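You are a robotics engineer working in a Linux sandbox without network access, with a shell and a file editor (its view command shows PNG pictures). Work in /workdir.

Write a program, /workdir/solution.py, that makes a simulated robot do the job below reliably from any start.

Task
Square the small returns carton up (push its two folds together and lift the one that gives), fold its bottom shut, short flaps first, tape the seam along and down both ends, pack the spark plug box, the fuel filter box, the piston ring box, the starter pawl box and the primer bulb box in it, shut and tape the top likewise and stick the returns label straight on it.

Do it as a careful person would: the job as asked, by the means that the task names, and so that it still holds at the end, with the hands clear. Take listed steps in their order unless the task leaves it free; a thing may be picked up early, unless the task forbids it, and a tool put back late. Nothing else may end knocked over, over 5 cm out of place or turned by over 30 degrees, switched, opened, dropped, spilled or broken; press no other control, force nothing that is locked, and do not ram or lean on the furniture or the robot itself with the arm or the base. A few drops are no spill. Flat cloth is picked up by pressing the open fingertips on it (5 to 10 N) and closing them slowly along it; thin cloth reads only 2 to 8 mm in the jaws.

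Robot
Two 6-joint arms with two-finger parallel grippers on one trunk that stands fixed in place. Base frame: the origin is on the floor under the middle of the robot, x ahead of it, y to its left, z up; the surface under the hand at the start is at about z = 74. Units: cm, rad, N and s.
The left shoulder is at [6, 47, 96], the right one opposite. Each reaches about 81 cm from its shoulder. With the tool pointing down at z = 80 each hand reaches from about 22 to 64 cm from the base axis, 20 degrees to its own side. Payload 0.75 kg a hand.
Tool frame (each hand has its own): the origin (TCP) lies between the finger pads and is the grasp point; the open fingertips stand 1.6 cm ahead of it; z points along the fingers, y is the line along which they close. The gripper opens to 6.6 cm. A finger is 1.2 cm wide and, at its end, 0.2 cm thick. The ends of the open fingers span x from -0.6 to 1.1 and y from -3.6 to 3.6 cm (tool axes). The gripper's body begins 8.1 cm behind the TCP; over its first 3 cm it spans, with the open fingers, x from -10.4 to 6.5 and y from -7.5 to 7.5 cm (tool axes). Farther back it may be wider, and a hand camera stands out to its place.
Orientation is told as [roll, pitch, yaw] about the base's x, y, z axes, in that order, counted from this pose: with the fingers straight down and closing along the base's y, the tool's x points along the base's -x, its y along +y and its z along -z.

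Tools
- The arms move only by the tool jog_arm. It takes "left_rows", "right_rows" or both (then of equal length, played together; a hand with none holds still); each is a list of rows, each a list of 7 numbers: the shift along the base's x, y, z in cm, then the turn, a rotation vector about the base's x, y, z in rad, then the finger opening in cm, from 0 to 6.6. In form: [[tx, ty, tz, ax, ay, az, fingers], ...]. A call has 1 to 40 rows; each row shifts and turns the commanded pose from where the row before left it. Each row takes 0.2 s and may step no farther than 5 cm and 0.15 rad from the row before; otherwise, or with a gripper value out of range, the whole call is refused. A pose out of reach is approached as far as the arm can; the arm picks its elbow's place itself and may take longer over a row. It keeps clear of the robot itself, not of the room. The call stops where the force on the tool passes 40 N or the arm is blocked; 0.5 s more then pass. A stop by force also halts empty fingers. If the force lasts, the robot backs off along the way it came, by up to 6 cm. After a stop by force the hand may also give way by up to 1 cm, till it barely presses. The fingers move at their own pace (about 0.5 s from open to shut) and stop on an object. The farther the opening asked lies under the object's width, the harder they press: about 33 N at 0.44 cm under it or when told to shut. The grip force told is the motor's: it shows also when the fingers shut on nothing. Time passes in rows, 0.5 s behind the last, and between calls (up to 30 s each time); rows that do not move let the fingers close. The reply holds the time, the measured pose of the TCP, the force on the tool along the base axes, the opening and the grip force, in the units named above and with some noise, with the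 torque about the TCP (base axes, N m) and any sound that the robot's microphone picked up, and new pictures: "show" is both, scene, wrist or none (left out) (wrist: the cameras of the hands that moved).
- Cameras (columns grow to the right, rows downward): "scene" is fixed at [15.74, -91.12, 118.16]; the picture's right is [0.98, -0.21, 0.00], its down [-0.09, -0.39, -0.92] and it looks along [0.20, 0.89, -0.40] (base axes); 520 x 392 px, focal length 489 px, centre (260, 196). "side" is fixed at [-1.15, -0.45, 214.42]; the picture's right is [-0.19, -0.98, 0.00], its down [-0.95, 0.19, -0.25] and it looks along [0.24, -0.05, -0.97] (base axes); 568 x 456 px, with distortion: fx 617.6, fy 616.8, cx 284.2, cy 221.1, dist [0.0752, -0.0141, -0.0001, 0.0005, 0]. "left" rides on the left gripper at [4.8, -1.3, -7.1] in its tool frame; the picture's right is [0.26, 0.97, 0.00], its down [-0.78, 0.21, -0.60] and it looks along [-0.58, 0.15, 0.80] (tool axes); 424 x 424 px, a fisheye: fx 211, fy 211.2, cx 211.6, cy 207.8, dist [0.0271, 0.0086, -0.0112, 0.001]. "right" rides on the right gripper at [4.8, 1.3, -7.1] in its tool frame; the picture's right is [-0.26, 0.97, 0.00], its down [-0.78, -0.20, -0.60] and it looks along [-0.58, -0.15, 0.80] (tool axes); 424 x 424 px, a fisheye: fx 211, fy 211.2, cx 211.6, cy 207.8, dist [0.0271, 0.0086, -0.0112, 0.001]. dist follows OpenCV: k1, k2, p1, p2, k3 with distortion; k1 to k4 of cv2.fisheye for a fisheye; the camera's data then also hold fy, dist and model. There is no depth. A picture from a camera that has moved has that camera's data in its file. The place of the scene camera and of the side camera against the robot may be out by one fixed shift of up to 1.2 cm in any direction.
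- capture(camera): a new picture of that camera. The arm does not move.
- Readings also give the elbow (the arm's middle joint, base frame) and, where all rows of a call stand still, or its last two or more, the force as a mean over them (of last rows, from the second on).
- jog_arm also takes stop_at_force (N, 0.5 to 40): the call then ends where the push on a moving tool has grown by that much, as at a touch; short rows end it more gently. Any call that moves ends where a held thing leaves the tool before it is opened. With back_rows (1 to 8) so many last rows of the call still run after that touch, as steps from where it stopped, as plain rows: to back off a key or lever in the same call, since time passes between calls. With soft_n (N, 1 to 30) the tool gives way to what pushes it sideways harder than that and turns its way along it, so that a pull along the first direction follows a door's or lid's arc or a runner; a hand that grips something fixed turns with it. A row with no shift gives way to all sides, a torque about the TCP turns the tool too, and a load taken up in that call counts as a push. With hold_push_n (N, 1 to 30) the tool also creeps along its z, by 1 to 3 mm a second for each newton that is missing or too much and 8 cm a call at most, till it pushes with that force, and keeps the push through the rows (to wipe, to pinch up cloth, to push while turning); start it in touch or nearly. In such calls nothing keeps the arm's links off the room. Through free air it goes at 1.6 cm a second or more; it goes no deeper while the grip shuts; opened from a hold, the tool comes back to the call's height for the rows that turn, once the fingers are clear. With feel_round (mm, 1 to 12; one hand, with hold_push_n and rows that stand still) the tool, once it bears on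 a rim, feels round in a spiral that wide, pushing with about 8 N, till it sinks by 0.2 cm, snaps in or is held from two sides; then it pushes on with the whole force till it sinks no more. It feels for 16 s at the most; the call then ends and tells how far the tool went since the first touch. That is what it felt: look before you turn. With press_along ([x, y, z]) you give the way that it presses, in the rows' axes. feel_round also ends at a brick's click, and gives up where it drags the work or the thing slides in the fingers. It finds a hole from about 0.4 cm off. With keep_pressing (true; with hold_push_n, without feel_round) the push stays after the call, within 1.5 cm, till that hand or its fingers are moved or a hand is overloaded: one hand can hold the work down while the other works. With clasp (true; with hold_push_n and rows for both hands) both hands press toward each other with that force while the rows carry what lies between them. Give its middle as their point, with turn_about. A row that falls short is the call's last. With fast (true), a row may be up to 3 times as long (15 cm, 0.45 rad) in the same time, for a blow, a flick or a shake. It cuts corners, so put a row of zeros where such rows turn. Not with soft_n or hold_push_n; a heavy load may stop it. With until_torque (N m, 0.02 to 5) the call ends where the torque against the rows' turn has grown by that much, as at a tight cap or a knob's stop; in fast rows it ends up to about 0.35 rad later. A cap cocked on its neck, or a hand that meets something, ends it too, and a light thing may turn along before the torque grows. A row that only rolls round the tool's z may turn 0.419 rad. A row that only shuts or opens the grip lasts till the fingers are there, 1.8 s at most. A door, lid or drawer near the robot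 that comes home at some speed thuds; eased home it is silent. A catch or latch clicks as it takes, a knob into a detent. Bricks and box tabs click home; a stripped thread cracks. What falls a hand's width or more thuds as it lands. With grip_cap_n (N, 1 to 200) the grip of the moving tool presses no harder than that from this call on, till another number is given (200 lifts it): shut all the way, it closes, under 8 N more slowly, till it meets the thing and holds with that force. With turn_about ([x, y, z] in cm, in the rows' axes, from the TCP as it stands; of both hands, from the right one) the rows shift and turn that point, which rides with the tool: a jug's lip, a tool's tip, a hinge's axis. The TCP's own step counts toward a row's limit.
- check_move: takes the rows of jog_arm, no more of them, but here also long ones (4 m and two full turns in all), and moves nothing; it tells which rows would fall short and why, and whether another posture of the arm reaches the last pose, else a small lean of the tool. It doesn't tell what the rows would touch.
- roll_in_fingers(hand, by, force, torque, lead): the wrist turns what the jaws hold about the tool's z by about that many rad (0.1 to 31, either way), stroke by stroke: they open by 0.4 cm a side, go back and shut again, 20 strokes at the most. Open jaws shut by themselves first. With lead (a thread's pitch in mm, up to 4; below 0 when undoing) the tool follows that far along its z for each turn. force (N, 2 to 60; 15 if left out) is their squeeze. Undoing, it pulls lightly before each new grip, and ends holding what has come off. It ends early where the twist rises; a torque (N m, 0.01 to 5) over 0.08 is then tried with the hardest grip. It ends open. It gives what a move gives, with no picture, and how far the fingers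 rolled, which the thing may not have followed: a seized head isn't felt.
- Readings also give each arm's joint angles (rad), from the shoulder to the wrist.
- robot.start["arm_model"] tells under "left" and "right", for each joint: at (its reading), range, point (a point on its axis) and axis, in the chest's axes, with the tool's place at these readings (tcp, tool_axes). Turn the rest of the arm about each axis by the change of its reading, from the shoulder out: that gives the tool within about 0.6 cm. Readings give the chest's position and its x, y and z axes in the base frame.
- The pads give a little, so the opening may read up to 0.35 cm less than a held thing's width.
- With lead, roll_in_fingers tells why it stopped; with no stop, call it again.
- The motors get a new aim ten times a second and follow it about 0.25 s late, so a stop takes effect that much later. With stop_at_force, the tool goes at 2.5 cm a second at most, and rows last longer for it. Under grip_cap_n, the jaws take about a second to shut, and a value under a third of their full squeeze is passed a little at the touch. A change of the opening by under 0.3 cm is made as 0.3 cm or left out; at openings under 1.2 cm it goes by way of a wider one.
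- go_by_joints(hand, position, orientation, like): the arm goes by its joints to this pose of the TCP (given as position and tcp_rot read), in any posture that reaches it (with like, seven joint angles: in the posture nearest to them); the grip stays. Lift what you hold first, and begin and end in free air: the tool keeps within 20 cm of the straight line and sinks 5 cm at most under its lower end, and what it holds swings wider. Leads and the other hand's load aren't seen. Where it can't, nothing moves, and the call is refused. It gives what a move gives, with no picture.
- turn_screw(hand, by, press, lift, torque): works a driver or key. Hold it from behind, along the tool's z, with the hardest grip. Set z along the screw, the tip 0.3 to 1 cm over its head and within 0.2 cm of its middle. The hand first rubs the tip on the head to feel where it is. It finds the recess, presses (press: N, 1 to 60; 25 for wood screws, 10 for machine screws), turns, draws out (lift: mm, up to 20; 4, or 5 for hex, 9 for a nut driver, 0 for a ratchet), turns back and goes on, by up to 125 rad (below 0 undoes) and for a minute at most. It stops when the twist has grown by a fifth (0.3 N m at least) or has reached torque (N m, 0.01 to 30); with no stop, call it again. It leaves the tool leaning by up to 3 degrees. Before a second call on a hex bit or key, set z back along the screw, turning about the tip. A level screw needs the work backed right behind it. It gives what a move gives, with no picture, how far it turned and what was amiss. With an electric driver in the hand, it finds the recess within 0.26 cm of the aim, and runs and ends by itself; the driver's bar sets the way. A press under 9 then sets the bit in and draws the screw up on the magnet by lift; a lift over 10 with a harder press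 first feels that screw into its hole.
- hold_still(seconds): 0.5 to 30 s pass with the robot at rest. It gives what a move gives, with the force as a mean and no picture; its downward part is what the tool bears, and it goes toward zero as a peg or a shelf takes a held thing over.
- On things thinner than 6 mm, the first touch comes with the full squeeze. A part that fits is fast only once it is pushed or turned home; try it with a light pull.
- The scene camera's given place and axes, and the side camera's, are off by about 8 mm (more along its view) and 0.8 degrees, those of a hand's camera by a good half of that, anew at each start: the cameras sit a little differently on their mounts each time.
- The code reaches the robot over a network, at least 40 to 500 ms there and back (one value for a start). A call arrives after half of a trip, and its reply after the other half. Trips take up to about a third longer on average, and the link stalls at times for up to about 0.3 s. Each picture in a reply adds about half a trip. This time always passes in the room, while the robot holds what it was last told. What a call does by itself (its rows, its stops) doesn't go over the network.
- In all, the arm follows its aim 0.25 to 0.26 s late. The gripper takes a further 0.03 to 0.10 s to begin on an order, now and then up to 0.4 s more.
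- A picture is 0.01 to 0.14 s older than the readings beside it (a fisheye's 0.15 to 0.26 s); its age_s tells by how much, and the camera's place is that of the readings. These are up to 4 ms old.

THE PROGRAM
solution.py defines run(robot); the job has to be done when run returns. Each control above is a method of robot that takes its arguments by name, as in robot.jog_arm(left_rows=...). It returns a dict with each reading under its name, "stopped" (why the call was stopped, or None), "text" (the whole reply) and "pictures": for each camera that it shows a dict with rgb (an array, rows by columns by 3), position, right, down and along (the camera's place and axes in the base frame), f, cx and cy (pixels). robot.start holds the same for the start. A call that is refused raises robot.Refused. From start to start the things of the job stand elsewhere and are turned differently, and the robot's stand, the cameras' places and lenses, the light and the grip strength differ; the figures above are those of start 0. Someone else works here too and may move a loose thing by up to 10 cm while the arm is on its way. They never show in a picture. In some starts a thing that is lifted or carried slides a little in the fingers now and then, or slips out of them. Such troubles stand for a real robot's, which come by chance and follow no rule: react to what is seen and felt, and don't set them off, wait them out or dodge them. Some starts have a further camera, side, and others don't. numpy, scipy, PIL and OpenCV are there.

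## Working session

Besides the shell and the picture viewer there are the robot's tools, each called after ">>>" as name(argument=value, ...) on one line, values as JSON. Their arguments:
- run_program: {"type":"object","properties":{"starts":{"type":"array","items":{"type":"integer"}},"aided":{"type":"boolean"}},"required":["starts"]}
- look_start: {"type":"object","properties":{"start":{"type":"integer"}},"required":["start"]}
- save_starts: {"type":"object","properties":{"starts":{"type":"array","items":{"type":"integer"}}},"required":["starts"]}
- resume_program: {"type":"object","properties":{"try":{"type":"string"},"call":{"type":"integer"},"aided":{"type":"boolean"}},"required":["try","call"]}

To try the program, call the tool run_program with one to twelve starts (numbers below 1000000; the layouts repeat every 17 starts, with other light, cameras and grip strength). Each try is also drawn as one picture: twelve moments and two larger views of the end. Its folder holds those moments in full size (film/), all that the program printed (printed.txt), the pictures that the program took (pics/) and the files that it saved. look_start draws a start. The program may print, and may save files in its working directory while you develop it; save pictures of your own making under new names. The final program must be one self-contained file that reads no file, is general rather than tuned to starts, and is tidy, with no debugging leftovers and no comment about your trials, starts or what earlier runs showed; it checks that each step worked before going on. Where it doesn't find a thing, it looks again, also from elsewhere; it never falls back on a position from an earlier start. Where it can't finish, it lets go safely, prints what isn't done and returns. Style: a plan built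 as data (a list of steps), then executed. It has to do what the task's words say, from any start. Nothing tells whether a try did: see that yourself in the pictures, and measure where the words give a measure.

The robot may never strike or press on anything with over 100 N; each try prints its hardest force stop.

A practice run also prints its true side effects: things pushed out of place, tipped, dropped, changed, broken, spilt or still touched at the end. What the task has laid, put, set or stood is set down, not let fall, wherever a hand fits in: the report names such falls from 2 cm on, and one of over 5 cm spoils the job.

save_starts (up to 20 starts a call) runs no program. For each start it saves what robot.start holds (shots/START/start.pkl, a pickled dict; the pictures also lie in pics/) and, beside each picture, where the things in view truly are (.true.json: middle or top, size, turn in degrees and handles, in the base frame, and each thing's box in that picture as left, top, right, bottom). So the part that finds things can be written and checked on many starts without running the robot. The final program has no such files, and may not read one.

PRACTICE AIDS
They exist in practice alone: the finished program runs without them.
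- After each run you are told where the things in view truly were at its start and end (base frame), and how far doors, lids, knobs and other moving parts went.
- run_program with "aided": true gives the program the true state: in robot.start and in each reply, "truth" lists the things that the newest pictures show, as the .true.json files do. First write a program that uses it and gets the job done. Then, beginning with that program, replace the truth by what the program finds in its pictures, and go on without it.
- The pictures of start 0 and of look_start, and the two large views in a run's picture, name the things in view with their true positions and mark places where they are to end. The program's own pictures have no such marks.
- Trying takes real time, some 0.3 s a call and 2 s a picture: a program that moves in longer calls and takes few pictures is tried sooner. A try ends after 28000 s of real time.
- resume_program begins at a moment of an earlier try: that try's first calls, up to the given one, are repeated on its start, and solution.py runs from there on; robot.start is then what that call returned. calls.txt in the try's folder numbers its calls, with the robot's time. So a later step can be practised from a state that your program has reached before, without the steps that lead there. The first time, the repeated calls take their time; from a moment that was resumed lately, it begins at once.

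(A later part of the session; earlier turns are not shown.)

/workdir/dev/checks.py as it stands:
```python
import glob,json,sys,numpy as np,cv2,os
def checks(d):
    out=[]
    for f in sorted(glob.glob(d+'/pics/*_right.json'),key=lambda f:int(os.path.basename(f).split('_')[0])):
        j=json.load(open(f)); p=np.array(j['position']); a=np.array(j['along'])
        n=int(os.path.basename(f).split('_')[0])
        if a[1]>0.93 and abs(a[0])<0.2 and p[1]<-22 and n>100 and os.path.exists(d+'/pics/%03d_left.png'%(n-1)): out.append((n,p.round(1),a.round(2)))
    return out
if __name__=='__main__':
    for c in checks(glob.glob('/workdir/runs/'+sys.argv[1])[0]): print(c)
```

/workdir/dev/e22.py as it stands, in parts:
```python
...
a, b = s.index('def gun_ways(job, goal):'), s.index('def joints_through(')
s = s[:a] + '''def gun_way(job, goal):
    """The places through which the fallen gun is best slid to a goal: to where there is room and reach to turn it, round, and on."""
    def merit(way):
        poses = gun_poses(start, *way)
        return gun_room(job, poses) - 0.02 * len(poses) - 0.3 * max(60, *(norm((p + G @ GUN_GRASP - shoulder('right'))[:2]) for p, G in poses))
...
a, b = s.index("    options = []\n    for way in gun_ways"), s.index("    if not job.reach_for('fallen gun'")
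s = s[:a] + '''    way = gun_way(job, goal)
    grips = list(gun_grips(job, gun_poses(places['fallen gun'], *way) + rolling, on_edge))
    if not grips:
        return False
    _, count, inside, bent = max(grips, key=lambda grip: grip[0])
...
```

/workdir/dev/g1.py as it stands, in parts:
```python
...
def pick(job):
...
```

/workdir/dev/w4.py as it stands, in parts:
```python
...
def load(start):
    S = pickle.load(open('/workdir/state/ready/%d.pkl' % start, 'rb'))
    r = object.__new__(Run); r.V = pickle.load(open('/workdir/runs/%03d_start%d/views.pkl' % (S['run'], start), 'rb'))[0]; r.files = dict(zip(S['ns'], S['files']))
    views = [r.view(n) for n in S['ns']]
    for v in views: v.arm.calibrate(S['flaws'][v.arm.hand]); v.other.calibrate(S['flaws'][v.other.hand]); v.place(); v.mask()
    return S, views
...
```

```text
truly, at the end (base frame, cm): small returns carton middle [45.5, 7.5, 79.4], turned -58.0 degrees; spark plug box middle [42.1, 3.2, 75.8], turned 31.0 degrees; fuel filter box middle [40.4, 7.6, 76.5], turned -146.0 degrees; piston ring box middle [32.5, 6.4, 75.9], turned 34.0 degrees; starter pawl box middle [39.0, -4.0, 76.1], turned -147.0 degrees; primer bulb box middle [34.6, 0.7, 76.1], turned 33.0 degrees; returns label middle [36.5, 1.8, 84.7], turned -147.0 degrees; small returns carton left top flap middle [35.3, 9.6, 84.0], turned to 91.7 degrees (shut 90.0, open 0.0); small returns carton back top flap middle [36.0, 0.9, 84.5], turned to 90.3 degrees (shut 90.0, open 0.0); small returns carton left wall middle [33.2, 12.7, 79.4], turned to 87.5 degrees (shut 90.0, open 0.0); small returns carton right top flap middle [42.9, -3.1, 84.1], turned to 90.0 degrees (shut 90.0, open 0.0); small returns carton front top flap middle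 [42.2, 5.5, 84.5], turned to 90.3 degrees (shut 90.0, open 0.0); small returns carton back wall middle [32.7, -1.1, 79.4], turned to 92.5 degrees (shut 90.0, open 0.0); small returns carton right wall middle [45.0, -6.3, 79.4], turned to 87.5 degrees (shut 90.0, open 0.0); small returns carton left bottom flap middle [35.3, 9.6, 74.7], turned to 89.7 degrees (shut 90.0, open 0.0); small returns carton back bottom flap middle [36.0, 0.9, 74.4], turned to 90.0 degrees (shut 90.0, open 0.0)
truly, parts that move: small returns carton back bottom flap turns from 90 (shut) to 0 (open) degrees: 0 at the start, -1.5 to 90.4 on the way, 90 at the end; small returns carton left wall turns from 90 (shut) to 0 (open) degrees: 2 at the start, 2 to 134.1 on the way, 87.5 at the end; small returns carton left bottom flap turns from 90 (shut) to 0 (open) degrees: 0 at the start, 0 to 153.3 on the way, 89.7 at the end; small returns carton back wall turns from 90 (shut) to 0 (open) degrees: 178 at the start, 45.9 to 178 on the way, 92.5 at the end; small returns carton left top flap turns from 90 (shut) to 0 (open) degrees: 0 at the start, 0 to 151.7 on the way, 91.7 at the end; small returns carton front bottom flap turns from 90 (shut) to 0 (open) degrees: 0 at the start, -1.4 to 90.4 on the way, 90 at the end; small returns carton front top flap turns from 90 (shut) to 0 (open) degrees: 0 at the start, -47.1 to 90.4 on the way, 90.3 at the end; small returns carton back top flap turns from 90 (shut) to 0 (open) degrees: 0 at the start, -52 to 90.4 on the way, 90.3 at the end
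Trying to tape the top seam: stopped in row 9 (right hand): the held thing left the tool; the commanded pose is now the measured one.
The carton is packed, taped and labelled.

start 153: the program ran to its end; ended at 1455 s after 732 calls; force stops 0; side effects: none; picture: runs/084_start153/film.png
truly, at the start (base frame, cm): spark plug box middle [31.5, 33.0, 75.3], turned 164.0 degrees; small returns carton inside top [40.7, 3.6, 82.0], turned -96.0 degrees; fuel filter box middle [41.8, 29.2, 75.7], turned -172.0 degrees; piston ring box middle [31.0, -32.0, 75.0], turned -162.0 degrees; starter pawl box middle [32.7, -45.3, 75.2], turned -3.0 degrees; primer bulb box middle [44.4, -26.9, 75.6], turned -94.0 degrees; returns label middle [57.5, 33.2, 81.5], turned -53.0 degrees; small returns carton left bottom flap middle [37.0, 7.5, 75.0], turned to 0.0 degrees (shut 90.0, open 0.0); small returns carton front bottom flap middle [36.2, 4.0, 74.4], turned to 0.0 degrees (shut 90.0, open 0.0); small returns carton back bottom flap middle [34.8, -10.9, 75.3], turned to 0.0 degrees (shut 90.0, open 0.0); small returns carton right bottom flap middle [34.8, -14.4, 74.6], turned to -0.0 degrees (shut 90.0, open 0.0); small returns carton left wall middle [45.4, 6.6, 75.0], turned to 2.0 degrees (shut 90.0, open 0.0); small returns carton back wall middle [43.6, -11.8, 75.3], turned to 178.0 degrees (shut 90.0, open 0.0); small returns carton right wall middle [43.3, -15.3, 74.6], turned to 2.0 degrees (shut 90.0, open 0.0); small returns carton left top flap middle [53.9, 5.8, 75.0], turned to 0.0 degrees (shut 90.0, open 0.0); small returns carton front top flap middle [53.9, 2.3, 74.4], turned to 0.0 degrees (shut 90.0, open 0.0)
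truly, at the end (base frame, cm): small returns carton middle [45.4, 7.7, 79.4], turned -58.0 degrees; spark plug box middle [42.3, 3.9, 75.8], turned 34.0 degrees; small returns carton inside top [39.0, 3.6, 75.0], turned -58.0 degrees; fuel filter box middle [40.1, 7.7, 76.5], turned -145.0 degrees; piston ring box middle [32.4, 5.8, 75.9], turned 123.0 degrees; starter pawl box middle [38.9, -3.4, 76.1], turned 38.0 degrees; primer bulb box middle [35.0, 0.9, 76.1], turned 122.0 degrees; returns label middle [36.5, 1.3, 84.7], turned -146.0 degrees; small returns carton left top flap middle [35.3, 9.7, 83.9], turned to 93.0 degrees (shut 90.0, open 0.0); small returns carton left wall middle [33.1, 12.8, 79.4], turned to 87.6 degrees (shut 90.0, open 0.0); small returns carton back top flap middle [36.0, 1.1, 84.5], turned to 90.3 degrees (shut 90.0, open 0.0); small returns carton right top flap middle [42.9, -2.9, 84.1], turned to 90.3 degrees (shut 90.0, open 0.0); small returns carton front top flap middle [42.2, 5.7, 84.5], turned to 90.3 degrees (shut 90.0, open 0.0); small returns carton back wall middle [32.8, -1.0, 79.4], turned to 92.4 degrees (shut 90.0, open 0.0); small returns carton right wall middle [45.1, -6.1, 79.4], turned to 87.6 degrees (shut 90.0, open 0.0); small returns carton left bottom flap middle [35.3, 9.7, 74.7], turned to 89.7 degrees (shut 90.0, open 0.0)
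truly, parts that move: small returns carton left bottom flap turns from 90 (shut) to 0 (open) degrees: 0 at the start, 0 to 147.6 on the way, 89.7 at the end; small returns carton front bottom flap turns from 90 (shut) to 0 (open) degrees: 0 at the start, -1.4 to 90.4 on the way, 90 at the end; small returns carton back bottom flap turns from 90 (shut) to 0 (open) degrees: 0 at the start, -1.5 to 90.4 on the way, 90 at the end; small returns carton right bottom flap turns from 90 (shut) to 0 (open) degrees: -0 at the start, -0 to 153.3 on the way, 89.7 at the end; small returns carton left wall turns from 90 (shut) to 0 (open) degrees: 2 at the start, 2 to 135 on the way, 87.6 at the end; small returns carton back wall turns from 90 (shut) to 0 (open) degrees: 178 at the start, 45 to 178 on the way, 92.4 at the end; small returns carton right wall turns from 90 (shut) to 0 (open) degrees: 2 at the start, 2 to 135 on the way, 87.6 at the end; small returns carton left top flap turns from 90 (shut) to 0 (open) degrees: 0 at the start, 0 to 153.5 on the way, 93 at the end
The carton is packed, taped and labelled.

start 154: the program ran to its end; ended at 1715 s after 719 calls; force stops 0; side effects: none; picture: runs/084_start154/film.png
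truly, at the start (base frame, cm): small returns carton middle [41.2, 9.0, 74.4], turned -101.0 degrees; spark plug box middle [42.3, 30.4, 75.4], turned -99.0 degrees; small returns carton inside top [36.8, 9.9, 82.0], turned -101.0 degrees; fuel filter box middle [34.2, 49.3, 75.7], turned 3.0 degrees; piston ring box middle [31.2, -24.3, 75.0], turned 103.0 degrees; starter pawl box middle [35.1, -42.4, 75.2], turned -14.0 degrees; primer bulb box middle [41.1, -24.6, 75.6], turned -73.0 degrees; returns label middle [53.2, 40.4, 81.5], turned -114.0 degrees; small returns carton back bottom flap middle [29.5, -3.9, 75.3], turned to 0.0 degrees (shut 90.0, open 0.0); small returns carton right bottom flap middle [29.2, -7.4, 74.6], turned to -0.0 degrees (shut 90.0, open 0.0); small returns carton back wall middle [38.2, -5.7, 75.3], turned to 178.0 degrees (shut 90.0, open 0.0); small returns carton left bottom flap middle [33.5, 14.2, 75.0], turned to 0.0 degrees (shut 90.0, open 0.0); small returns carton left wall middle [41.9, 12.5, 75.0], turned to 2.0 degrees (shut 90.0, open 0.0); label feeder middle [55.5, 39.3, 77.7], turned -114.0 degrees; small returns carton front bottom flap middle [32.5, 10.8, 74.4], turned to 0.0 degrees (shut 90.0, open 0.0); small returns carton back top flap middle [46.9, -7.4, 75.3], turned to 0.0 degrees (shut 90.0, open 0.0)
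truly, at the end (base frame, cm): small returns carton middle [45.5, 7.2, 79.4], turned -58.0 degrees; spark plug box middle [42.3, 2.6, 75.8], turned 32.0 degrees; small returns carton inside top [39.0, 3.1, 75.0], turned -58.0 degrees; fuel filter box middle [40.0, 7.0, 76.5], turned -147.0 degrees; starter pawl box middle [39.3, -4.3, 76.1], turned 32.0 degrees; primer bulb box middle [34.8, 0.5, 76.1], turned -148.0 degrees; returns label middle [36.3, 0.8, 84.7], turned -146.0 degrees; small returns carton left top flap middle [35.3, 9.1, 84.0], turned to 92.3 degrees (shut 90.0, open 0.0); small returns carton back top flap middle [36.0, 0.5, 84.5], turned to 90.3 degrees (shut 90.0, open 0.0); small returns carton left wall middle [33.1, 12.3, 79.4], turned to 87.7 degrees (shut 90.0, open 0.0); small returns carton right top flap middle [42.9, -3.5, 84.1], turned to 90.5 degrees (shut 90.0, open 0.0); small returns carton front top flap middle [42.2, 5.1, 84.5], turned to 90.3 degrees (shut 90.0, open 0.0); small returns carton back wall middle [32.8, -1.5, 79.4], turned to 92.3 degrees (shut 90.0, open 0.0); small returns carton right wall middle [45.1, -6.6, 79.4], turned to 87.7 degrees (shut 90.0, open 0.0); small returns carton left bottom flap middle [35.3, 9.1, 74.7], turned to 89.7 degrees (shut 90.0, open 0.0); small returns carton back bottom flap middle [36.0, 0.5, 74.4], turned to 90.0 degrees (shut 90.0, open 0.0)
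truly, parts that move: small returns carton back bottom flap turns from 90 (shut) to 0 (open) degrees: 0 at the start, -1.5 to 90.4 on the way, 90 at the end; small returns carton right bottom flap turns from 90 (shut) to 0 (open) degrees: -0 at the start, -0 to 151.9 on the way, 89.7 at the end; small returns carton back wall turns from 90 (shut) to 0 (open) degrees: 178 at the start, 46.2 to 178 on the way, 92.3 at the end; small returns carton left bottom flap turns from 90 (shut) to 0 (open) degrees: 0 at the start, 0 to 145.7 on the way, 89.7 at the end; small returns carton left wall turns from 90 (shut) to 0 (open) degrees: 2 at the start, 2 to 133.8 on the way, 87.7 at the end; small returns carton front bottom flap turns from 90 (shut) to 0 (open) degrees: 0 at the start, -1.4 to 90.4 on the way, 90.1 at the end; small returns carton back top flap turns from 90 (shut) to 0 (open) degrees: 0 at the start, -52.6 to 90.4 on the way, 90.3 at the end; small returns carton left top flap turns from 90 (shut) to 0 (open) degrees: 0 at the start, 0 to 152.7 on the way, 92.3 at the end
The carton is packed, taped and labelled.

start 155: the program ran to its end; ended at 1711 s after 762 calls; force stops 0; side effects: none; picture: runs/084_start155/film.png
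truly, at the start (base frame, cm): spark plug box middle [42.3, 27.4, 75.3], turned 0.0 degrees; small returns carton inside top [40.1, 5.0, 82.0], turned -104.0 degrees; fuel filter box middle [36.3, 40.3, 75.7], turned 101.0 degrees; piston ring box middle [32.3, -28.7, 75.0], turned -71.0 degrees; starter pawl box middle [37.2, -44.4, 75.2], turned -83.0 degrees; primer bulb box middle [41.4, -25.3, 75.6], turned -69.0 degrees; returns label middle [57.6, 35.9, 81.5], turned -70.0 degrees; small returns carton back bottom flap middle [32.2, -8.4, 75.3], turned to 0.0 degrees (shut 90.0, open 0.0); small returns carton right bottom flap middle [31.7, -11.9, 74.6], turned to -0.0 degrees (shut 90.0, open 0.0); small returns carton back wall middle [40.8, -10.6, 75.3], turned to 178.0 degrees (shut 90.0, open 0.0); small returns carton right wall middle [39.9, -14.0, 74.6], turned to 2.0 degrees (shut 90.0, open 0.0); small returns carton left bottom flap middle [37.0, 9.4, 75.0], turned to 0.0 degrees (shut 90.0, open 0.0); small returns carton front bottom flap middle [35.8, 6.1, 74.4], turned to 0.0 degrees (shut 90.0, open 0.0); small returns carton left wall middle [45.3, 7.3, 75.0], turned to 2.0 degrees (shut 90.0, open 0.0); small returns carton back top flap middle [49.4, -12.8, 75.3], turned to 0.0 degrees (shut 90.0, open 0.0); small returns carton right top flap middle [48.2, -16.1, 74.6], turned to -0.0 degrees (shut 90.0, open 0.0)
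truly, at the end (base frame, cm): small returns carton middle [48.2, 7.3, 79.4], turned -58.0 degrees; spark plug box middle [44.7, 2.9, 75.8], turned -147.0 degrees; small returns carton inside top [41.7, 3.2, 75.0], turned -58.0 degrees; fuel filter box middle [43.0, 7.4, 76.5], turned -145.0 degrees; piston ring box middle [35.6, 5.7, 75.9], turned -146.0 degrees; starter pawl box middle [42.1, -4.1, 76.1], turned -148.0 degrees; primer bulb box middle [37.6, 0.6, 76.1], turned 33.0 degrees; returns label middle [39.2, 1.3, 84.7], turned -146.0 degrees; small returns carton left top flap middle [38.0, 9.3, 83.9], turned to 93.1 degrees (shut 90.0, open 0.0); small returns carton back top flap middle [38.7, 0.7, 84.5], turned to 90.4 degrees (shut 90.0, open 0.0); small returns carton left wall middle [35.8, 12.4, 79.4], turned to 87.9 degrees (shut 90.0, open 0.0); small returns carton right top flap middle [45.7, -3.3, 84.0], turned to 92.2 degrees (shut 90.0, open 0.0); small returns carton front top flap middle [44.9, 5.3, 84.5], turned to 90.3 degrees (shut 90.0, open 0.0); small returns carton back wall middle [35.5, -1.4, 79.4], turned to 92.1 degrees (shut 90.0, open 0.0); small returns carton right wall middle [47.8, -6.5, 79.4], turned to 87.9 degrees (shut 90.0, open 0.0); small returns carton left bottom flap middle [38.0, 9.3, 74.7], turned to 89.7 degrees (shut 90.0, open 0.0)
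truly, parts that move: small returns carton back bottom flap turns from 90 (shut) to 0 (open) degrees: 0 at the start, -1.5 to 90.4 on the way, 90 at the end; small returns carton right bottom flap turns from 90 (shut) to 0 (open) degrees: -0 at the start, -0 to 152.6 on the way, 89.7 at the end; small returns carton back wall turns from 90 (shut) to 0 (open) degrees: 178 at the start, 46 to 178 on the way, 92.1 at the end; small returns carton right wall turns from 90 (shut) to 0 (open) degrees: 2 at the start, 2 to 134 on the way, 87.9 at the end; small returns carton left bottom flap turns from 90 (shut) to 0 (open) degrees: 0 at the start, 0 to 151.6 on the way, 89.7 at the end; small returns carton front bottom flap turns from 90 (shut) to 0 (open) degrees: 0 at the start, -1.4 to 90.4 on the way, 90 at the end; small returns carton left wall turns from 90 (shut) to 0 (open) degrees: 2 at the start, 2 to 134 on the way, 87.9 at the end; small returns carton back top flap turns from 90 (shut) to 0 (open) degrees: 0 at the start, -52.5 to 90.4 on the way, 90.4 at the end
The carton is packed, taped and labelled.

start 156: the program ran to its end; ended at 1801 s after 778 calls; force stops 0; side effects: none; picture: runs/084_start156/film.png
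truly, at the start (base frame, cm): small returns carton middle [36.3, 9.3, 74.4], turned -87.0 degrees; spark plug box middle [26.2, 36.3, 75.3], turned 157.0 degrees; small returns carton inside top [31.9, 9.1, 82.0], turned -87.0 degrees; fuel filter box middle [36.2, 43.5, 75.7], turned -115.0 degrees; piston ring box middle [38.4, -43.6, 75.0], turned -100.0 degrees; starter pawl box middle [23.6, -29.5, 75.2], turned -80.0 degrees; primer bulb box middle [31.8, -22.7, 75.6], turned -105.0 degrees; returns label middle [48.6, 39.1, 81.5], turned -90.0 degrees; label feeder middle [51.2, 39.1, 77.7], turned -90.0 degrees; small returns carton left wall middle [36.1, 12.8, 75.0], turned to 2.0 degrees (shut 90.0, open 0.0); small returns carton back bottom flap middle [28.2, -6.1, 75.3], turned to 0.0 degrees (shut 90.0, open 0.0); small returns carton left bottom flap middle [27.7, 12.4, 75.0], turned to 0.0 degrees (shut 90.0, open 0.0); small returns carton left top flap middle [44.6, 13.2, 75.0], turned to 0.0 degrees (shut 90.0, open 0.0); small returns carton back wall middle [37.0, -5.7, 75.3], turned to 178.0 degrees (shut 90.0, open 0.0); small returns carton front bottom flap middle [27.4, 8.9, 74.4], turned to 0.0 degrees (shut 90.0, open 0.0); small returns carton front top flap middle [45.2, 9.7, 74.4], turned to 0.0 degrees (shut 90.0, open 0.0)
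truly, at the end (base frame, cm): small returns carton middle [42.5, 7.1, 79.4], turned -58.0 degrees; spark plug box middle [39.4, 3.0, 75.8], turned 33.0 degrees; small returns carton inside top [36.0, 3.1, 75.0], turned -58.0 degrees; fuel filter box middle [37.3, 7.1, 76.5], turned 33.0 degrees; piston ring box middle [29.1, 5.0, 75.9], turned -148.0 degrees; starter pawl box middle [36.2, -4.1, 76.1], turned 32.0 degrees; primer bulb box middle [31.9, 0.2, 76.1], turned 122.0 degrees; returns label middle [33.2, 1.0, 84.7], turned -148.0 degrees; small returns carton left top flap middle [32.3, 9.2, 83.9], turned to 93.1 degrees (shut 90.0, open 0.0); small returns carton back top flap middle [32.9, 0.7, 84.5], turned to 90.3 degrees (shut 90.0, open 0.0); small returns carton left wall middle [30.2, 12.4, 79.4], turned to 88.6 degrees (shut 90.0, open 0.0); small returns carton right top flap middle [39.9, -3.4, 84.0], turned to 91.8 degrees (shut 90.0, open 0.0); small returns carton front top flap middle [39.3, 5.1, 84.5], turned to 90.3 degrees (shut 90.0, open 0.0); small returns carton back wall middle [29.7, -1.3, 79.4], turned to 91.4 degrees (shut 90.0, open 0.0); small returns carton right wall middle [42.0, -6.6, 79.4], turned to 88.6 degrees (shut 90.0, open 0.0); small returns carton left bottom flap middle [32.3, 9.2, 74.7], turned to 89.7 degrees (shut 90.0, open 0.0)
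truly, parts that move: small returns carton left wall turns from 90 (shut) to 0 (open) degrees: 2 at the start, 2 to 135 on the way, 88.6 at the end; small returns carton back bottom flap turns from 90 (shut) to 0 (open) degrees: 0 at the start, -1.5 to 90.4 on the way, 90 at the end; small returns carton left bottom flap turns from 90 (shut) to 0 (open) degrees: 0 at the start, 0 to 145.8 on the way, 89.7 at the end; small returns carton left top flap turns from 90 (shut) to 0 (open) degrees: 0 at the start, 0 to 153.4 on the way, 93.1 at the end; small returns carton back wall turns from 90 (shut) to 0 (open) degrees: 178 at the start, 45 to 178 on the way, 91.4 at the end; small returns carton front bottom flap turns from 90 (shut) to 0 (open) degrees: 0 at the start, -1.4 to 90.4 on the way, 90 at the end; small returns carton front top flap turns from 90 (shut) to 0 (open) degrees: 0 at the start, -48.4 to 90.5 on the way, 90.3 at the end; small returns carton back top flap turns from 90 (shut) to 0 (open) degrees: 0 at the start, -54.3 to 90.4 on the way, 90.3 at the end
Trying to pack the spark plug box: stopped in row 7 (left hand): the held thing left the tool; the commanded pose is now the measured one.
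Trying to tape the top seam: stopped in row 7 (right hand): the held thing left the tool; the commanded pose is now the measured one.
The carton is packed, taped and labelled.

start 157: the program ran to its end; ended at 1496 s after 678 calls; force stops 0; side effects: none; picture: runs/084_start157/film.png
truly, at the start (base frame, cm): small returns carton middle [44.0, 10.3, 74.4], turned -84.0 degrees; spark plug box middle [36.2, 46.0, 75.3], turned 42.0 degrees; small returns carton inside top [39.6, 9.8, 82.0], turned -84.0 degrees; fuel filter box middle [29.5, 30.5, 75.7], turned -3.0 degrees; piston ring box middle [29.7, -22.9, 75.0], turned 47.0 degrees; starter pawl box middle [32.0, -32.2, 75.2], turned 131.0 degrees; primer bulb box middle [40.9, -22.3, 75.6], turned -67.0 degrees; returns label middle [60.4, 35.6, 81.5], turned -61.0 degrees; small returns carton back bottom flap middle [36.9, -5.6, 75.3], turned to 0.0 degrees (shut 90.0, open 0.0); small returns carton back wall middle [45.7, -4.6, 75.3], turned to 178.0 degrees (shut 90.0, open 0.0); small returns carton front bottom flap middle [35.2, 9.3, 74.4], turned to 0.0 degrees (shut 90.0, open 0.0); small returns carton back top flap middle [54.5, -3.6, 75.3], turned to 0.0 degrees (shut 90.0, open 0.0); small returns carton left bottom flap middle [35.2, 12.8, 75.0], turned to 0.0 degrees (shut 90.0, open 0.0); small returns carton left wall middle [43.6, 13.8, 75.0], turned to 2.0 degrees (shut 90.0, open 0.0); red tape gun middle [53.4, -26.1, 76.9], turned 10.0 degrees; small returns carton left top flap middle [52.0, 14.7, 75.0], turned to 0.0 degrees (shut 90.0, open 0.0)
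truly, at the end (base frame, cm): small returns carton middle [45.2, 7.3, 79.4], turned -55.0 degrees; spark plug box middle [41.8, 2.9, 75.8], turned -145.0 degrees; small returns carton inside top [38.8, 2.9, 75.0], turned -55.0 degrees; fuel filter box middle [39.8, 6.9, 76.5], turned -143.0 degrees; piston ring box middle [32.3, 4.8, 75.9], turned -55.0 degrees; returns label middle [36.1, 1.0, 84.7], turned -145.0 degrees; small returns carton left top flap middle [34.9, 8.8, 84.0], turned to 91.8 degrees (shut 90.0, open 0.0); small returns carton back top flap middle [36.0, 0.3, 84.5], turned to 90.3 degrees (shut 90.0, open 0.0); small returns carton left wall middle [32.6, 11.9, 79.4], turned to 87.8 degrees (shut 90.0, open 0.0); small returns carton right top flap middle [43.1, -3.4, 84.1], turned to 90.6 degrees (shut 90.0, open 0.0); small returns carton front top flap middle [42.0, 5.1, 84.5], turned to 90.3 degrees (shut 90.0, open 0.0); small returns carton back wall middle [32.9, -1.9, 79.4], turned to 92.2 degrees (shut 90.0, open 0.0); small returns carton right wall middle [45.4, -6.5, 79.4], turned to 87.8 degrees (shut 90.0, open 0.0); small returns carton left bottom flap middle [34.9, 8.8, 74.7], turned to 89.7 degrees (shut 90.0, open 0.0); small returns carton back bottom flap middle [36.0, 0.3, 74.4], turned to 90.0 degrees (shut 90.0, open 0.0); small returns carton front bottom flap middle [42.0, 5.1, 74.4], turned to 90.0 degrees (shut 90.0, open 0.0)
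truly, parts that move: small returns carton back bottom flap turns from 90 (shut) to 0 (open) degrees: 0 at the start, -1.5 to 90.4 on the way, 90 at the end; small returns carton back wall turns from 90 (shut) to 0 (open) degrees: 178 at the start, 47.7 to 178 on the way, 92.2 at the end; small returns carton front bottom flap turns from 90 (shut) to 0 (open) degrees: 0 at the start, -1.4 to 90.4 on the way, 90 at the end; small returns carton back top flap turns from 90 (shut) to 0 (open) degrees: 0 at the start, -50.8 to 90.4 on the way, 90.3 at the end; small returns carton left bottom flap turns from 90 (shut) to 0 (open) degrees: 0 at the start, 0 to 151.2 on the way, 89.7 at the end; small returns carton left wall turns from 90 (shut) to 0 (open) degrees: 2 at the start, 2 to 132.3 on the way, 87.8 at the end; small returns carton left top flap turns from 90 (shut) to 0 (open) degrees: 0 at the start, 0 to 151.8 on the way, 91.8 at the end; small returns carton front top flap turns from 90 (shut) to 0 (open) degrees: 0 at the start, -46.2 to 90.4 on the way, 90.3 at the end
The carton is packed, taped and labelled.

start 158: the program ran to its end; ended at 1800 s after 741 calls; force stops 0; side effects: none; picture: runs/084_start158/film.png
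truly, at the start (base frame, cm): small returns carton middle [48.0, 1.0, 74.4], turned -115.0 degrees; spark plug box middle [34.9, 33.7, 75.3], turned -127.0 degrees; small returns carton inside top [44.0, 2.9, 82.0], turned -115.0 degrees; fuel filter box middle [44.3, 36.3, 75.7], turned -160.0 degrees; piston ring box middle [35.0, -25.9, 75.0], turned -96.0 degrees; starter pawl box middle [37.1, -46.1, 75.2], turned 17.0 degrees; primer bulb box middle [37.4, -38.0, 75.6], turned 86.0 degrees; returns label middle [61.9, 33.6, 81.5], turned -85.0 degrees; small returns carton back bottom flap middle [33.6, -8.8, 75.3], turned to 0.0 degrees (shut 90.0, open 0.0); small returns carton back wall middle [41.6, -12.6, 75.3], turned to 178.0 degrees (shut 90.0, open 0.0); small returns carton left bottom flap middle [41.9, 7.8, 75.0], turned to 0.0 degrees (shut 90.0, open 0.0); small returns carton front bottom flap middle [40.0, 4.8, 74.4], turned to 0.0 degrees (shut 90.0, open 0.0); small returns carton back top flap middle [49.6, -16.4, 75.3], turned to 0.0 degrees (shut 90.0, open 0.0); small returns carton left wall middle [49.5, 4.1, 75.0], turned to 2.0 degrees (shut 90.0, open 0.0); small returns carton front top flap middle [56.1, -2.8, 74.4], turned to 0.0 degrees (shut 90.0, open 0.0); small returns carton left top flap middle [57.2, 0.5, 75.0], turned to 0.0 degrees (shut 90.0, open 0.0)
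truly, at the end (base frame, cm): small returns carton middle [48.4, 7.2, 79.4], turned -58.0 degrees; spark plug box middle [45.2, 2.4, 75.8], turned -147.0 degrees; small returns carton inside top [41.9, 3.2, 75.0], turned -58.0 degrees; fuel filter box middle [43.0, 7.0, 76.5], turned 34.0 degrees; piston ring box middle [34.9, 5.8, 75.9], turned 122.0 degrees; starter pawl box middle [42.2, -4.2, 76.1], turned 30.0 degrees; primer bulb box middle [38.1, 0.3, 76.1], turned 31.0 degrees; returns label middle [39.3, 1.2, 84.7], turned -146.0 degrees; small returns carton left top flap middle [38.3, 9.2, 83.9], turned to 92.8 degrees (shut 90.0, open 0.0); small returns carton back top flap middle [38.9, 0.6, 84.5], turned to 90.3 degrees (shut 90.0, open 0.0); small returns carton left wall middle [36.2, 12.4, 79.4], turned to 87.5 degrees (shut 90.0, open 0.0); small returns carton right top flap middle [45.8, -3.5, 84.0], turned to 92.1 degrees (shut 90.0, open 0.0); small returns carton back wall middle [35.7, -1.4, 79.4], turned to 92.5 degrees (shut 90.0, open 0.0); small returns carton front top flap middle [45.2, 5.2, 84.5], turned to 90.3 degrees (shut 90.0, open 0.0); small returns carton right wall middle [47.9, -6.6, 79.4], turned to 87.5 degrees (shut 90.0, open 0.0); small returns carton left bottom flap middle [38.3, 9.2, 74.7], turned to 89.7 degrees (shut 90.0, open 0.0)
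truly, parts that move: small returns carton back bottom flap turns from 90 (shut) to 0 (open) degrees: 0 at the start, -1.5 to 90.4 on the way, 90 at the end; small returns carton back wall turns from 90 (shut) to 0 (open) degrees: 178 at the start, 45.6 to 178 on the way, 92.5 at the end; small returns carton left bottom flap turns from 90 (shut) to 0 (open) degrees: 0 at the start, 0 to 146.5 on the way, 89.7 at the end; small returns carton front bottom flap turns from 90 (shut) to 0 (open) degrees: 0 at the start, -1.4 to 90.4 on the way, 90 at the end; small returns carton back top flap turns from 90 (shut) to 0 (open) degrees: 0 at the start, -48.7 to 90.4 on the way, 90.3 at the end; small returns carton left wall turns from 90 (shut) to 0 (open) degrees: 2 at the start, 2 to 134.4 on the way, 87.5 at the end; small returns carton front top flap turns from 90 (shut) to 0 (open) degrees: 0 at the start, -49.1 to 90.4 on the way, 90.3 at the end; small returns carton left top flap turns from 90 (shut) to 0 (open) degrees: 0 at the start, 0 to 153.3 on the way, 92.8 at the end
The carton is packed, taped and labelled.
```

```bash
cd /workdir; cat dev/ends.py; python3 dev/ends.py 84 147 148 149 150 151 152; cp view/a.png view/b.png; python3 dev/ends.py 84 153 154 155 156 157 158; ls runs/084_start147/film; python3 -c "
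from PIL import Image; print(Image.open('view/a.png').size, Image.open('runs/084_start147/film.png').size)"
```

```text
"""last seam check of bottom and top (both cameras) and the end, one row a start: python dev/ends.py RUN start..."""
import sys; sys.path.insert(0, 'dev')
from checks import *
rows = []
for s in sys.argv[2:]:
    d = '/workdir/runs/%s_start%s' % (sys.argv[1], s); cs = checks(d); ns = [c[0] for c in cs]
    gap = int(np.argmax(np.diff(ns))); ims = []
    for n in (ns[gap], ns[-1] if ns[-1] - ns[-2] > 40 else ns[-2]):
        for f in ('%03d_right' % n, '%03d_left' % (n - 1)):
            im = cv2.imread(d + '/pics/%s.png' % f)[0:170, 120:330][::-1, ::-1].copy(); im = (255 * (im / 255) ** 0.7).astype(np.uint8); cv2.putText(im, s + ' ' + f[:5], (3, 14), 0, 0.5, (0, 255, 255), 1); ims.append(im)
    rows.append(np.hstack(ims)); print(s, ns)
M = np.vstack(rows); cv2.imwrite('/workdir/view/a.png', M); print(M.shape)
00_0s.png
01_32s.png
02_103s.png
03_133s.png
04_245s.png
05_364s.png
06_504s.png
07_625s.png
08_862s.png
09_1093s.png
10_1427s.png
11_1542s.png
(1696, 848) (1280, 1000)Traceback (most recent call last):
  File "/workdir/dev/ends.py", line 7, in <module>
    gap = int(np.argmax(np.diff(ns))); ims = []
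              ~~~~~~~~~^^^^^^^^^^^^^
    return _wrapfunc(a, 'argmax', axis=axis, out=out, **kwds)
    return bound(*args, **kwds)
ValueError: attempt to get argmax of an empty sequence
Traceback (most recent call last):
  File "/workdir/dev/ends.py", line 7, in <module>
    gap = int(np.argmax(np.diff(ns))); ims = []
              ~~~~~~~~~^^^^^^^^^^^^^
ValueError: attempt to get argmax of an empty sequence
```

```bash
cd /workdir; python3 dev/ends.py 084 147 148 149 150 151 152; cp view/a.png view/b.png; python3 dev/ends.py 084 153 154 155 156 157 158; python3 - <<'EOF'
import cv2, numpy as np, glob
a, b = cv2.imread('view/b.png'), cv2.imread('view/a.png')
cv2.imwrite('view/a.png', np.hstack([a, b]))
print(cv2.imread(glob.glob('runs/084_start147/film/11_*')[0]).shape)
EOF
```

```text
147 [216, 323, 627, 735]
148 [219, 316, 592, 694, 707]
149 [222, 333, 611, 714]
150 [221, 326, 591, 698]
151 [218, 314, 585, 690]
152 [219, 331, 669, 778]
(1020, 840, 3)
153 [223, 322, 603, 714]
154 [204, 317, 598, 703]
155 [226, 333, 647, 751]
156 [213, 320, 663, 770]
157 [218, 309, 577, 679, 693]
158 [214, 326, 620, 728]
(1020, 840, 3)
(400, 640, 3)
```

View /workdir/view/a.png

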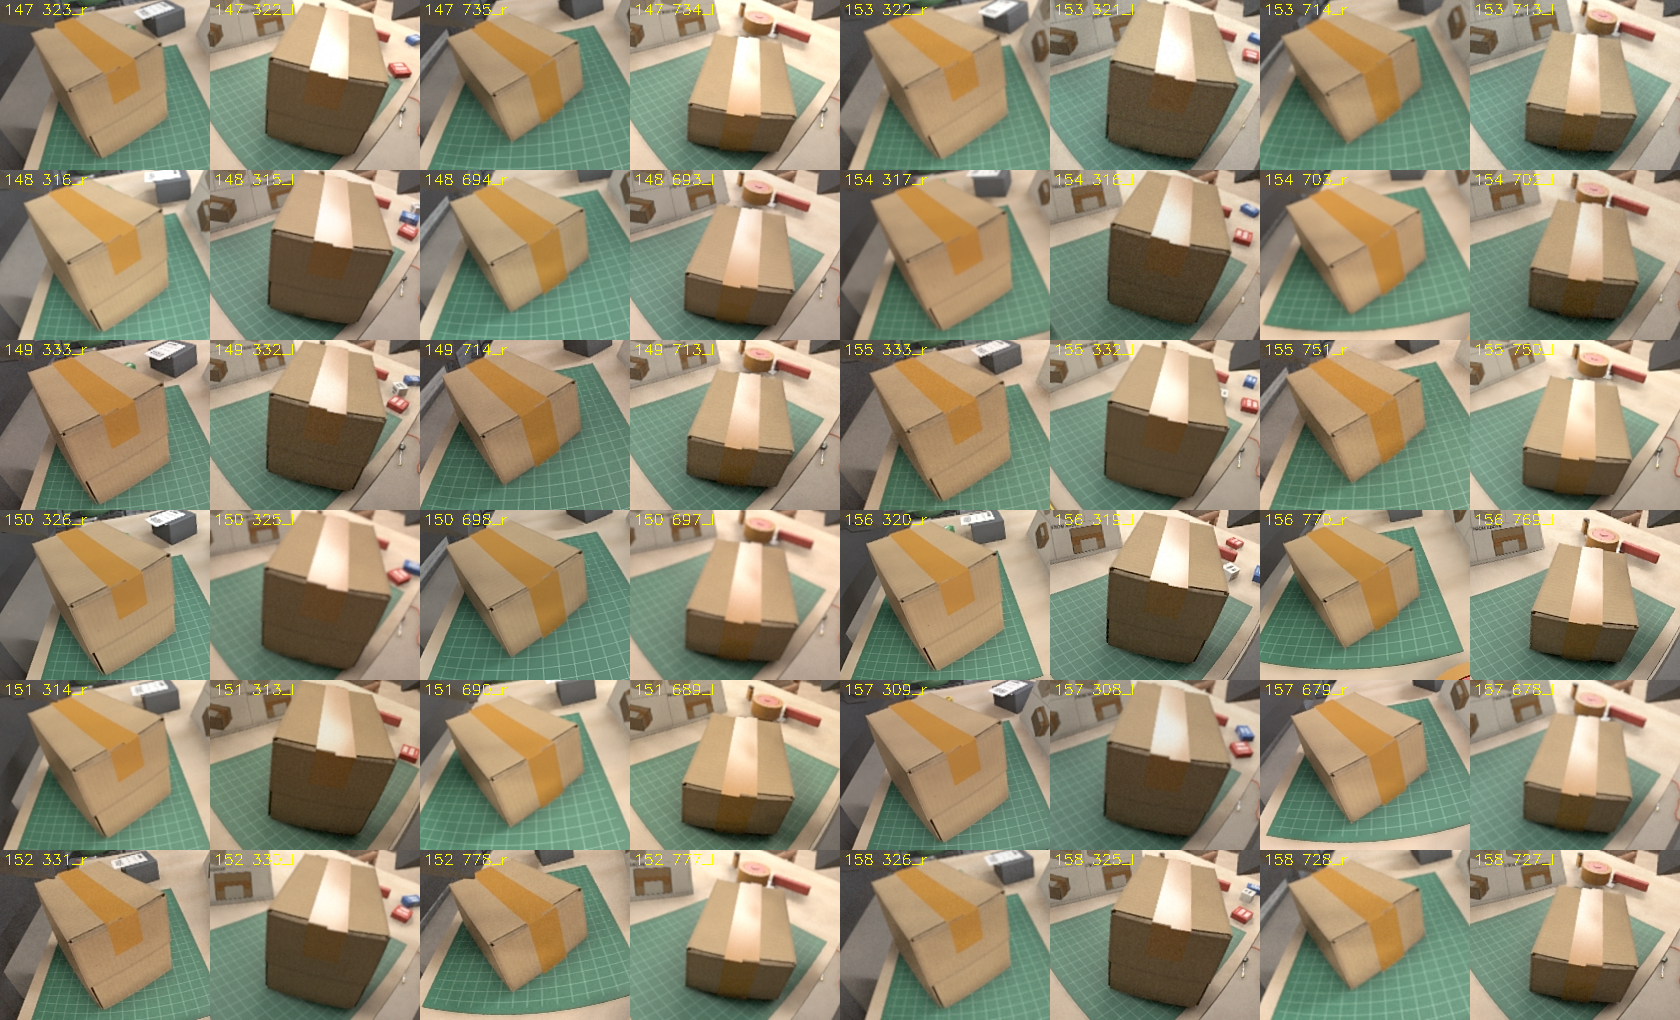

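View /workdir/runs/084_start156/film.png

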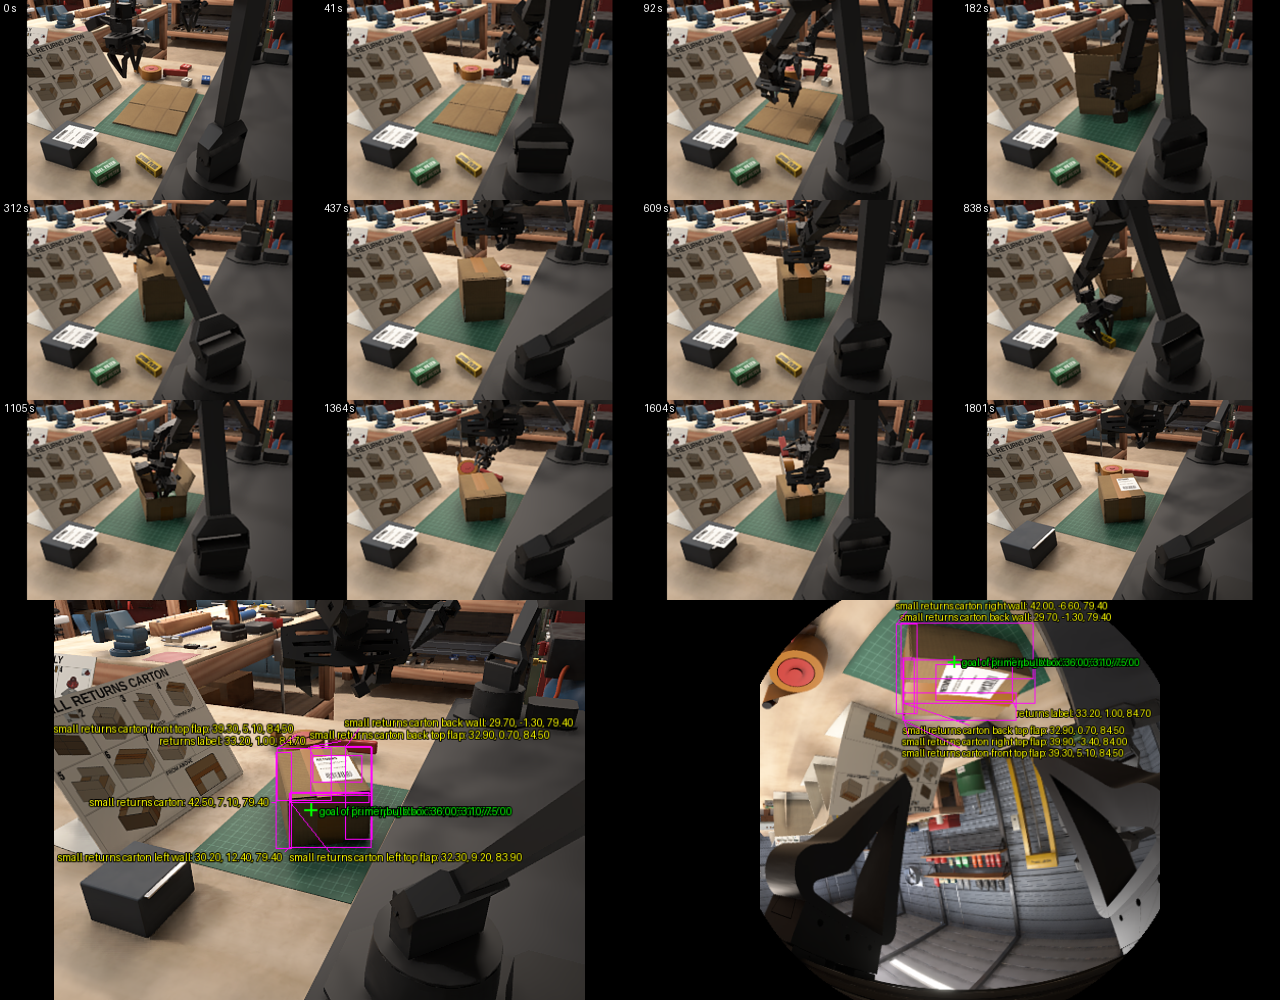

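```bash
cd /workdir; python3 - <<'EOF'
import cv2, numpy as np, glob, json, os
ims = []
for s in range(147, 159):
    im = cv2.imread(glob.glob('runs/084_start%d/film/11_*' % s)[0]); im = cv2.resize(im, (400, 250), interpolation=cv2.INTER_AREA); cv2.putText(im, str(s), (3, 30), 0, 0.7, (0, 255, 255), 2); ims.append(im)
cv2.imwrite('view/a.png', np.vstack([np.hstack(ims[i:i + 4]) for i in range(0, 12, 4)]))
# pictures that look into the open carton: single captures after packing
rows = []
for s in (147, 148, 150, 154, 157):
    fs = sorted(glob.glob('runs/084_start%d/pics/*_right.json' % s) + glob.glob('runs/084_start%d/pics/*_left.json' % s)); pick = []
    for f in fs:
        n = int(os.path.basename(f)[:3]); j = json.load(open(f)); p = np.array(j['position'])
        if 330 < n < 600 and abs(p[1] - 3) < 17 and 92 < p[2] < 112: pick.append(f)
    print(s, [os.path.basename(f)[:5] for f in pick])
EOF
```

```text
147 ['399_l', '421_l', '444_r', '465_r', '484_r']
148 ['390_l', '411_l', '430_r', '450_r', '470_r']
150 ['391_l', '414_l', '435_r', '454_r', '473_r']
154 ['383_l', '405_l', '430_r', '452_r', '475_r', '568_r']
157 ['377_l', '397_l', '419_r', '438_r', '457_r']
```

View /workdir/view/a.png

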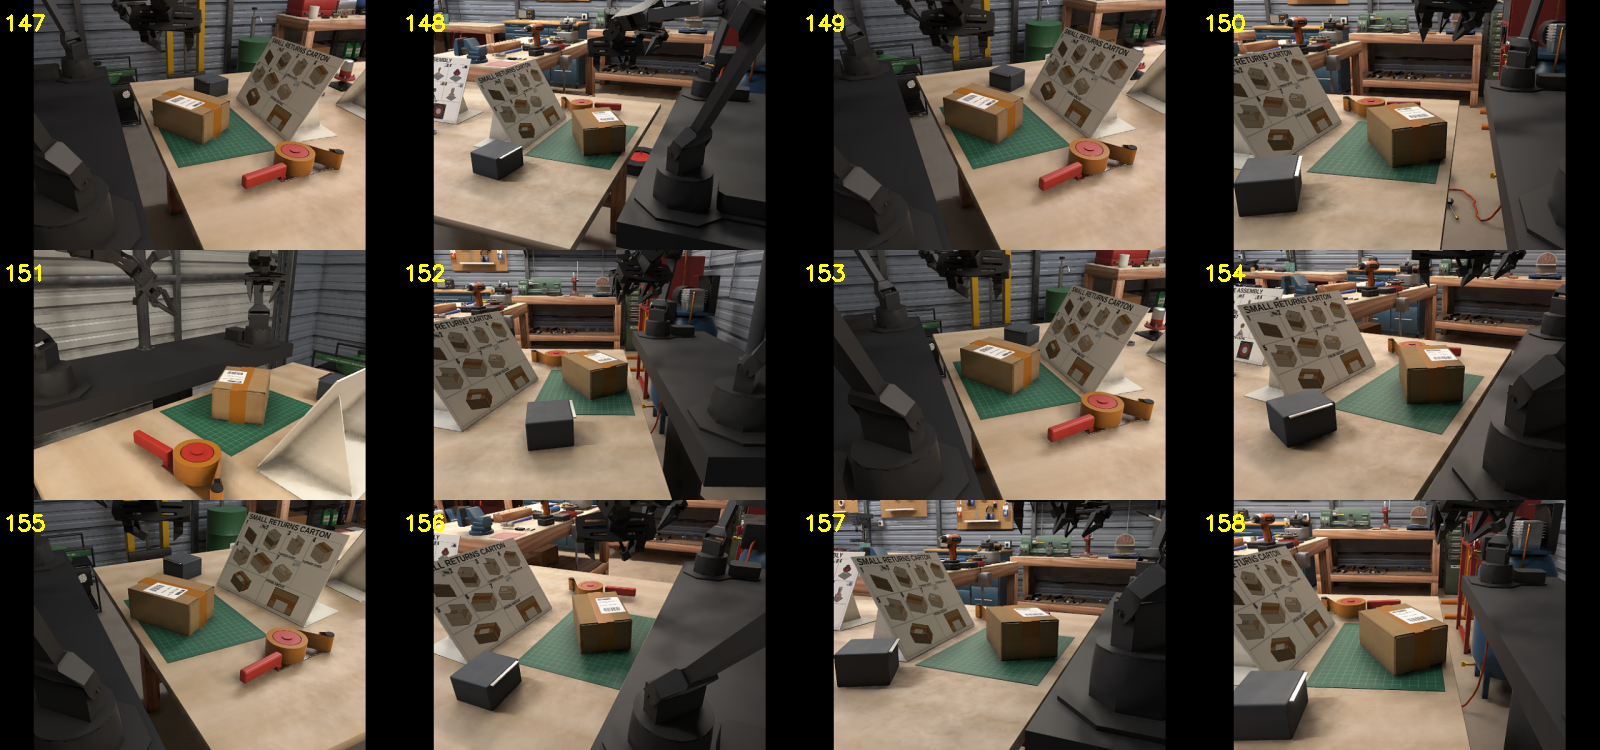

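```bash
cd /workdir; python3 - <<'EOF'
import cv2, numpy as np
rows = [[], []]
for s, ns in ((147, (421, 484)), (148, (411, 470)), (150, (414, 473)), (154, (405, 475)), (157, (397, 457))):
    for k, (n, h) in enumerate(zip(ns, ('left', 'right'))):
        im = cv2.imread('runs/084_start%d/pics/%03d_%s.png' % (s, n, h))[0:230, 100:330]; im = (255 * (im / 255) ** 0.6).astype(np.uint8)
        im = cv2.resize(im, (320, 320)); cv2.putText(im, '%d %s' % (s, h), (3, 20), 0, 0.6, (0, 255, 255), 2); rows[k].append(im)
cv2.imwrite('view/a.png', np.vstack([np.hstack(r) for r in rows]))
EOF
cmp solution.py sol_084.py && cmp solution.py runs/084_start158/solution.py && echo same; grep -n "truth\|open(\|pickle\|start [0-9]\|print(" solution.py; wc -l solution.py
```

```text
same
2381:            print('While letting go: %s.' % trouble)
2395:            print('Trying to %s: %s.' % (what, trouble))
2404:            print('Not done: %s.' % '; '.join(what for what, *_ in PLAN[k:]))
2406:    print('The carton is packed, taped and labelled.')
2408 solution.py
```

View /workdir/view/a.png

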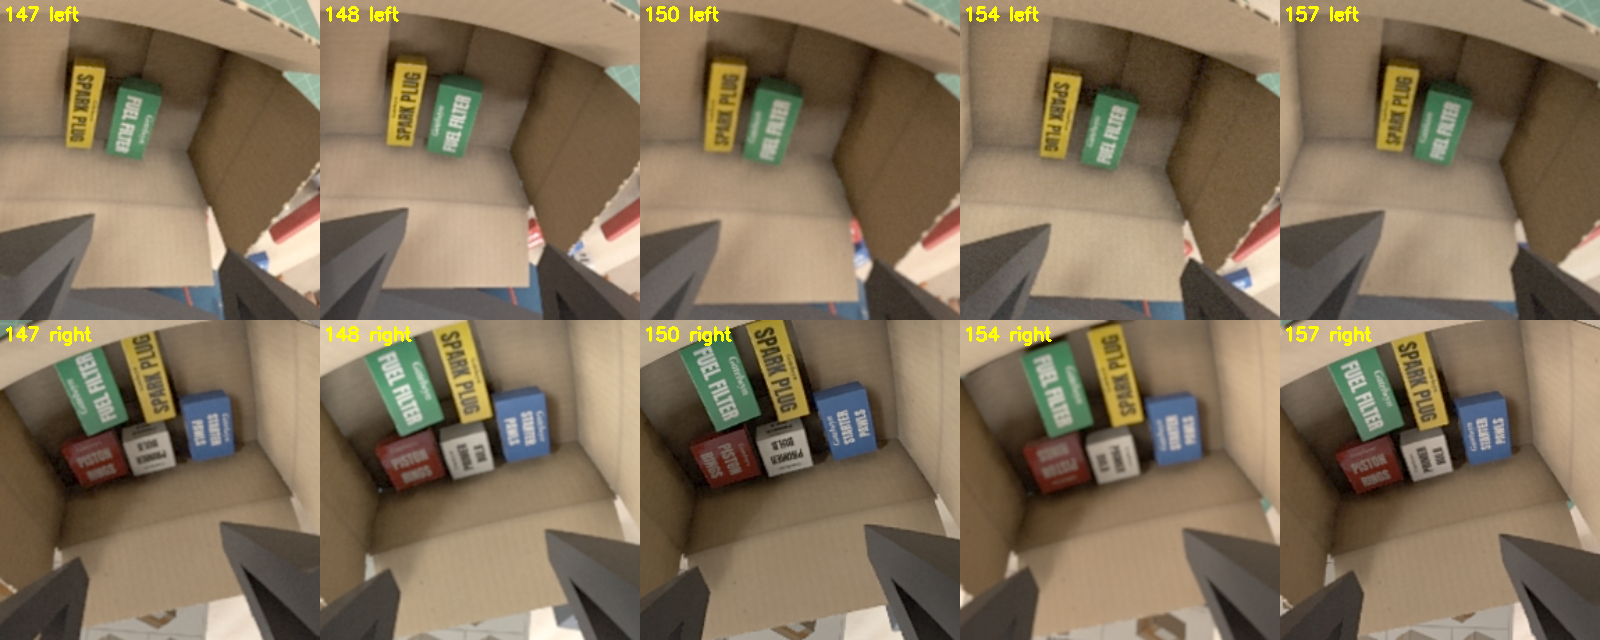

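```bash
cd /workdir; cmp solution.py sol_084.py && echo final
```

```text
final
```

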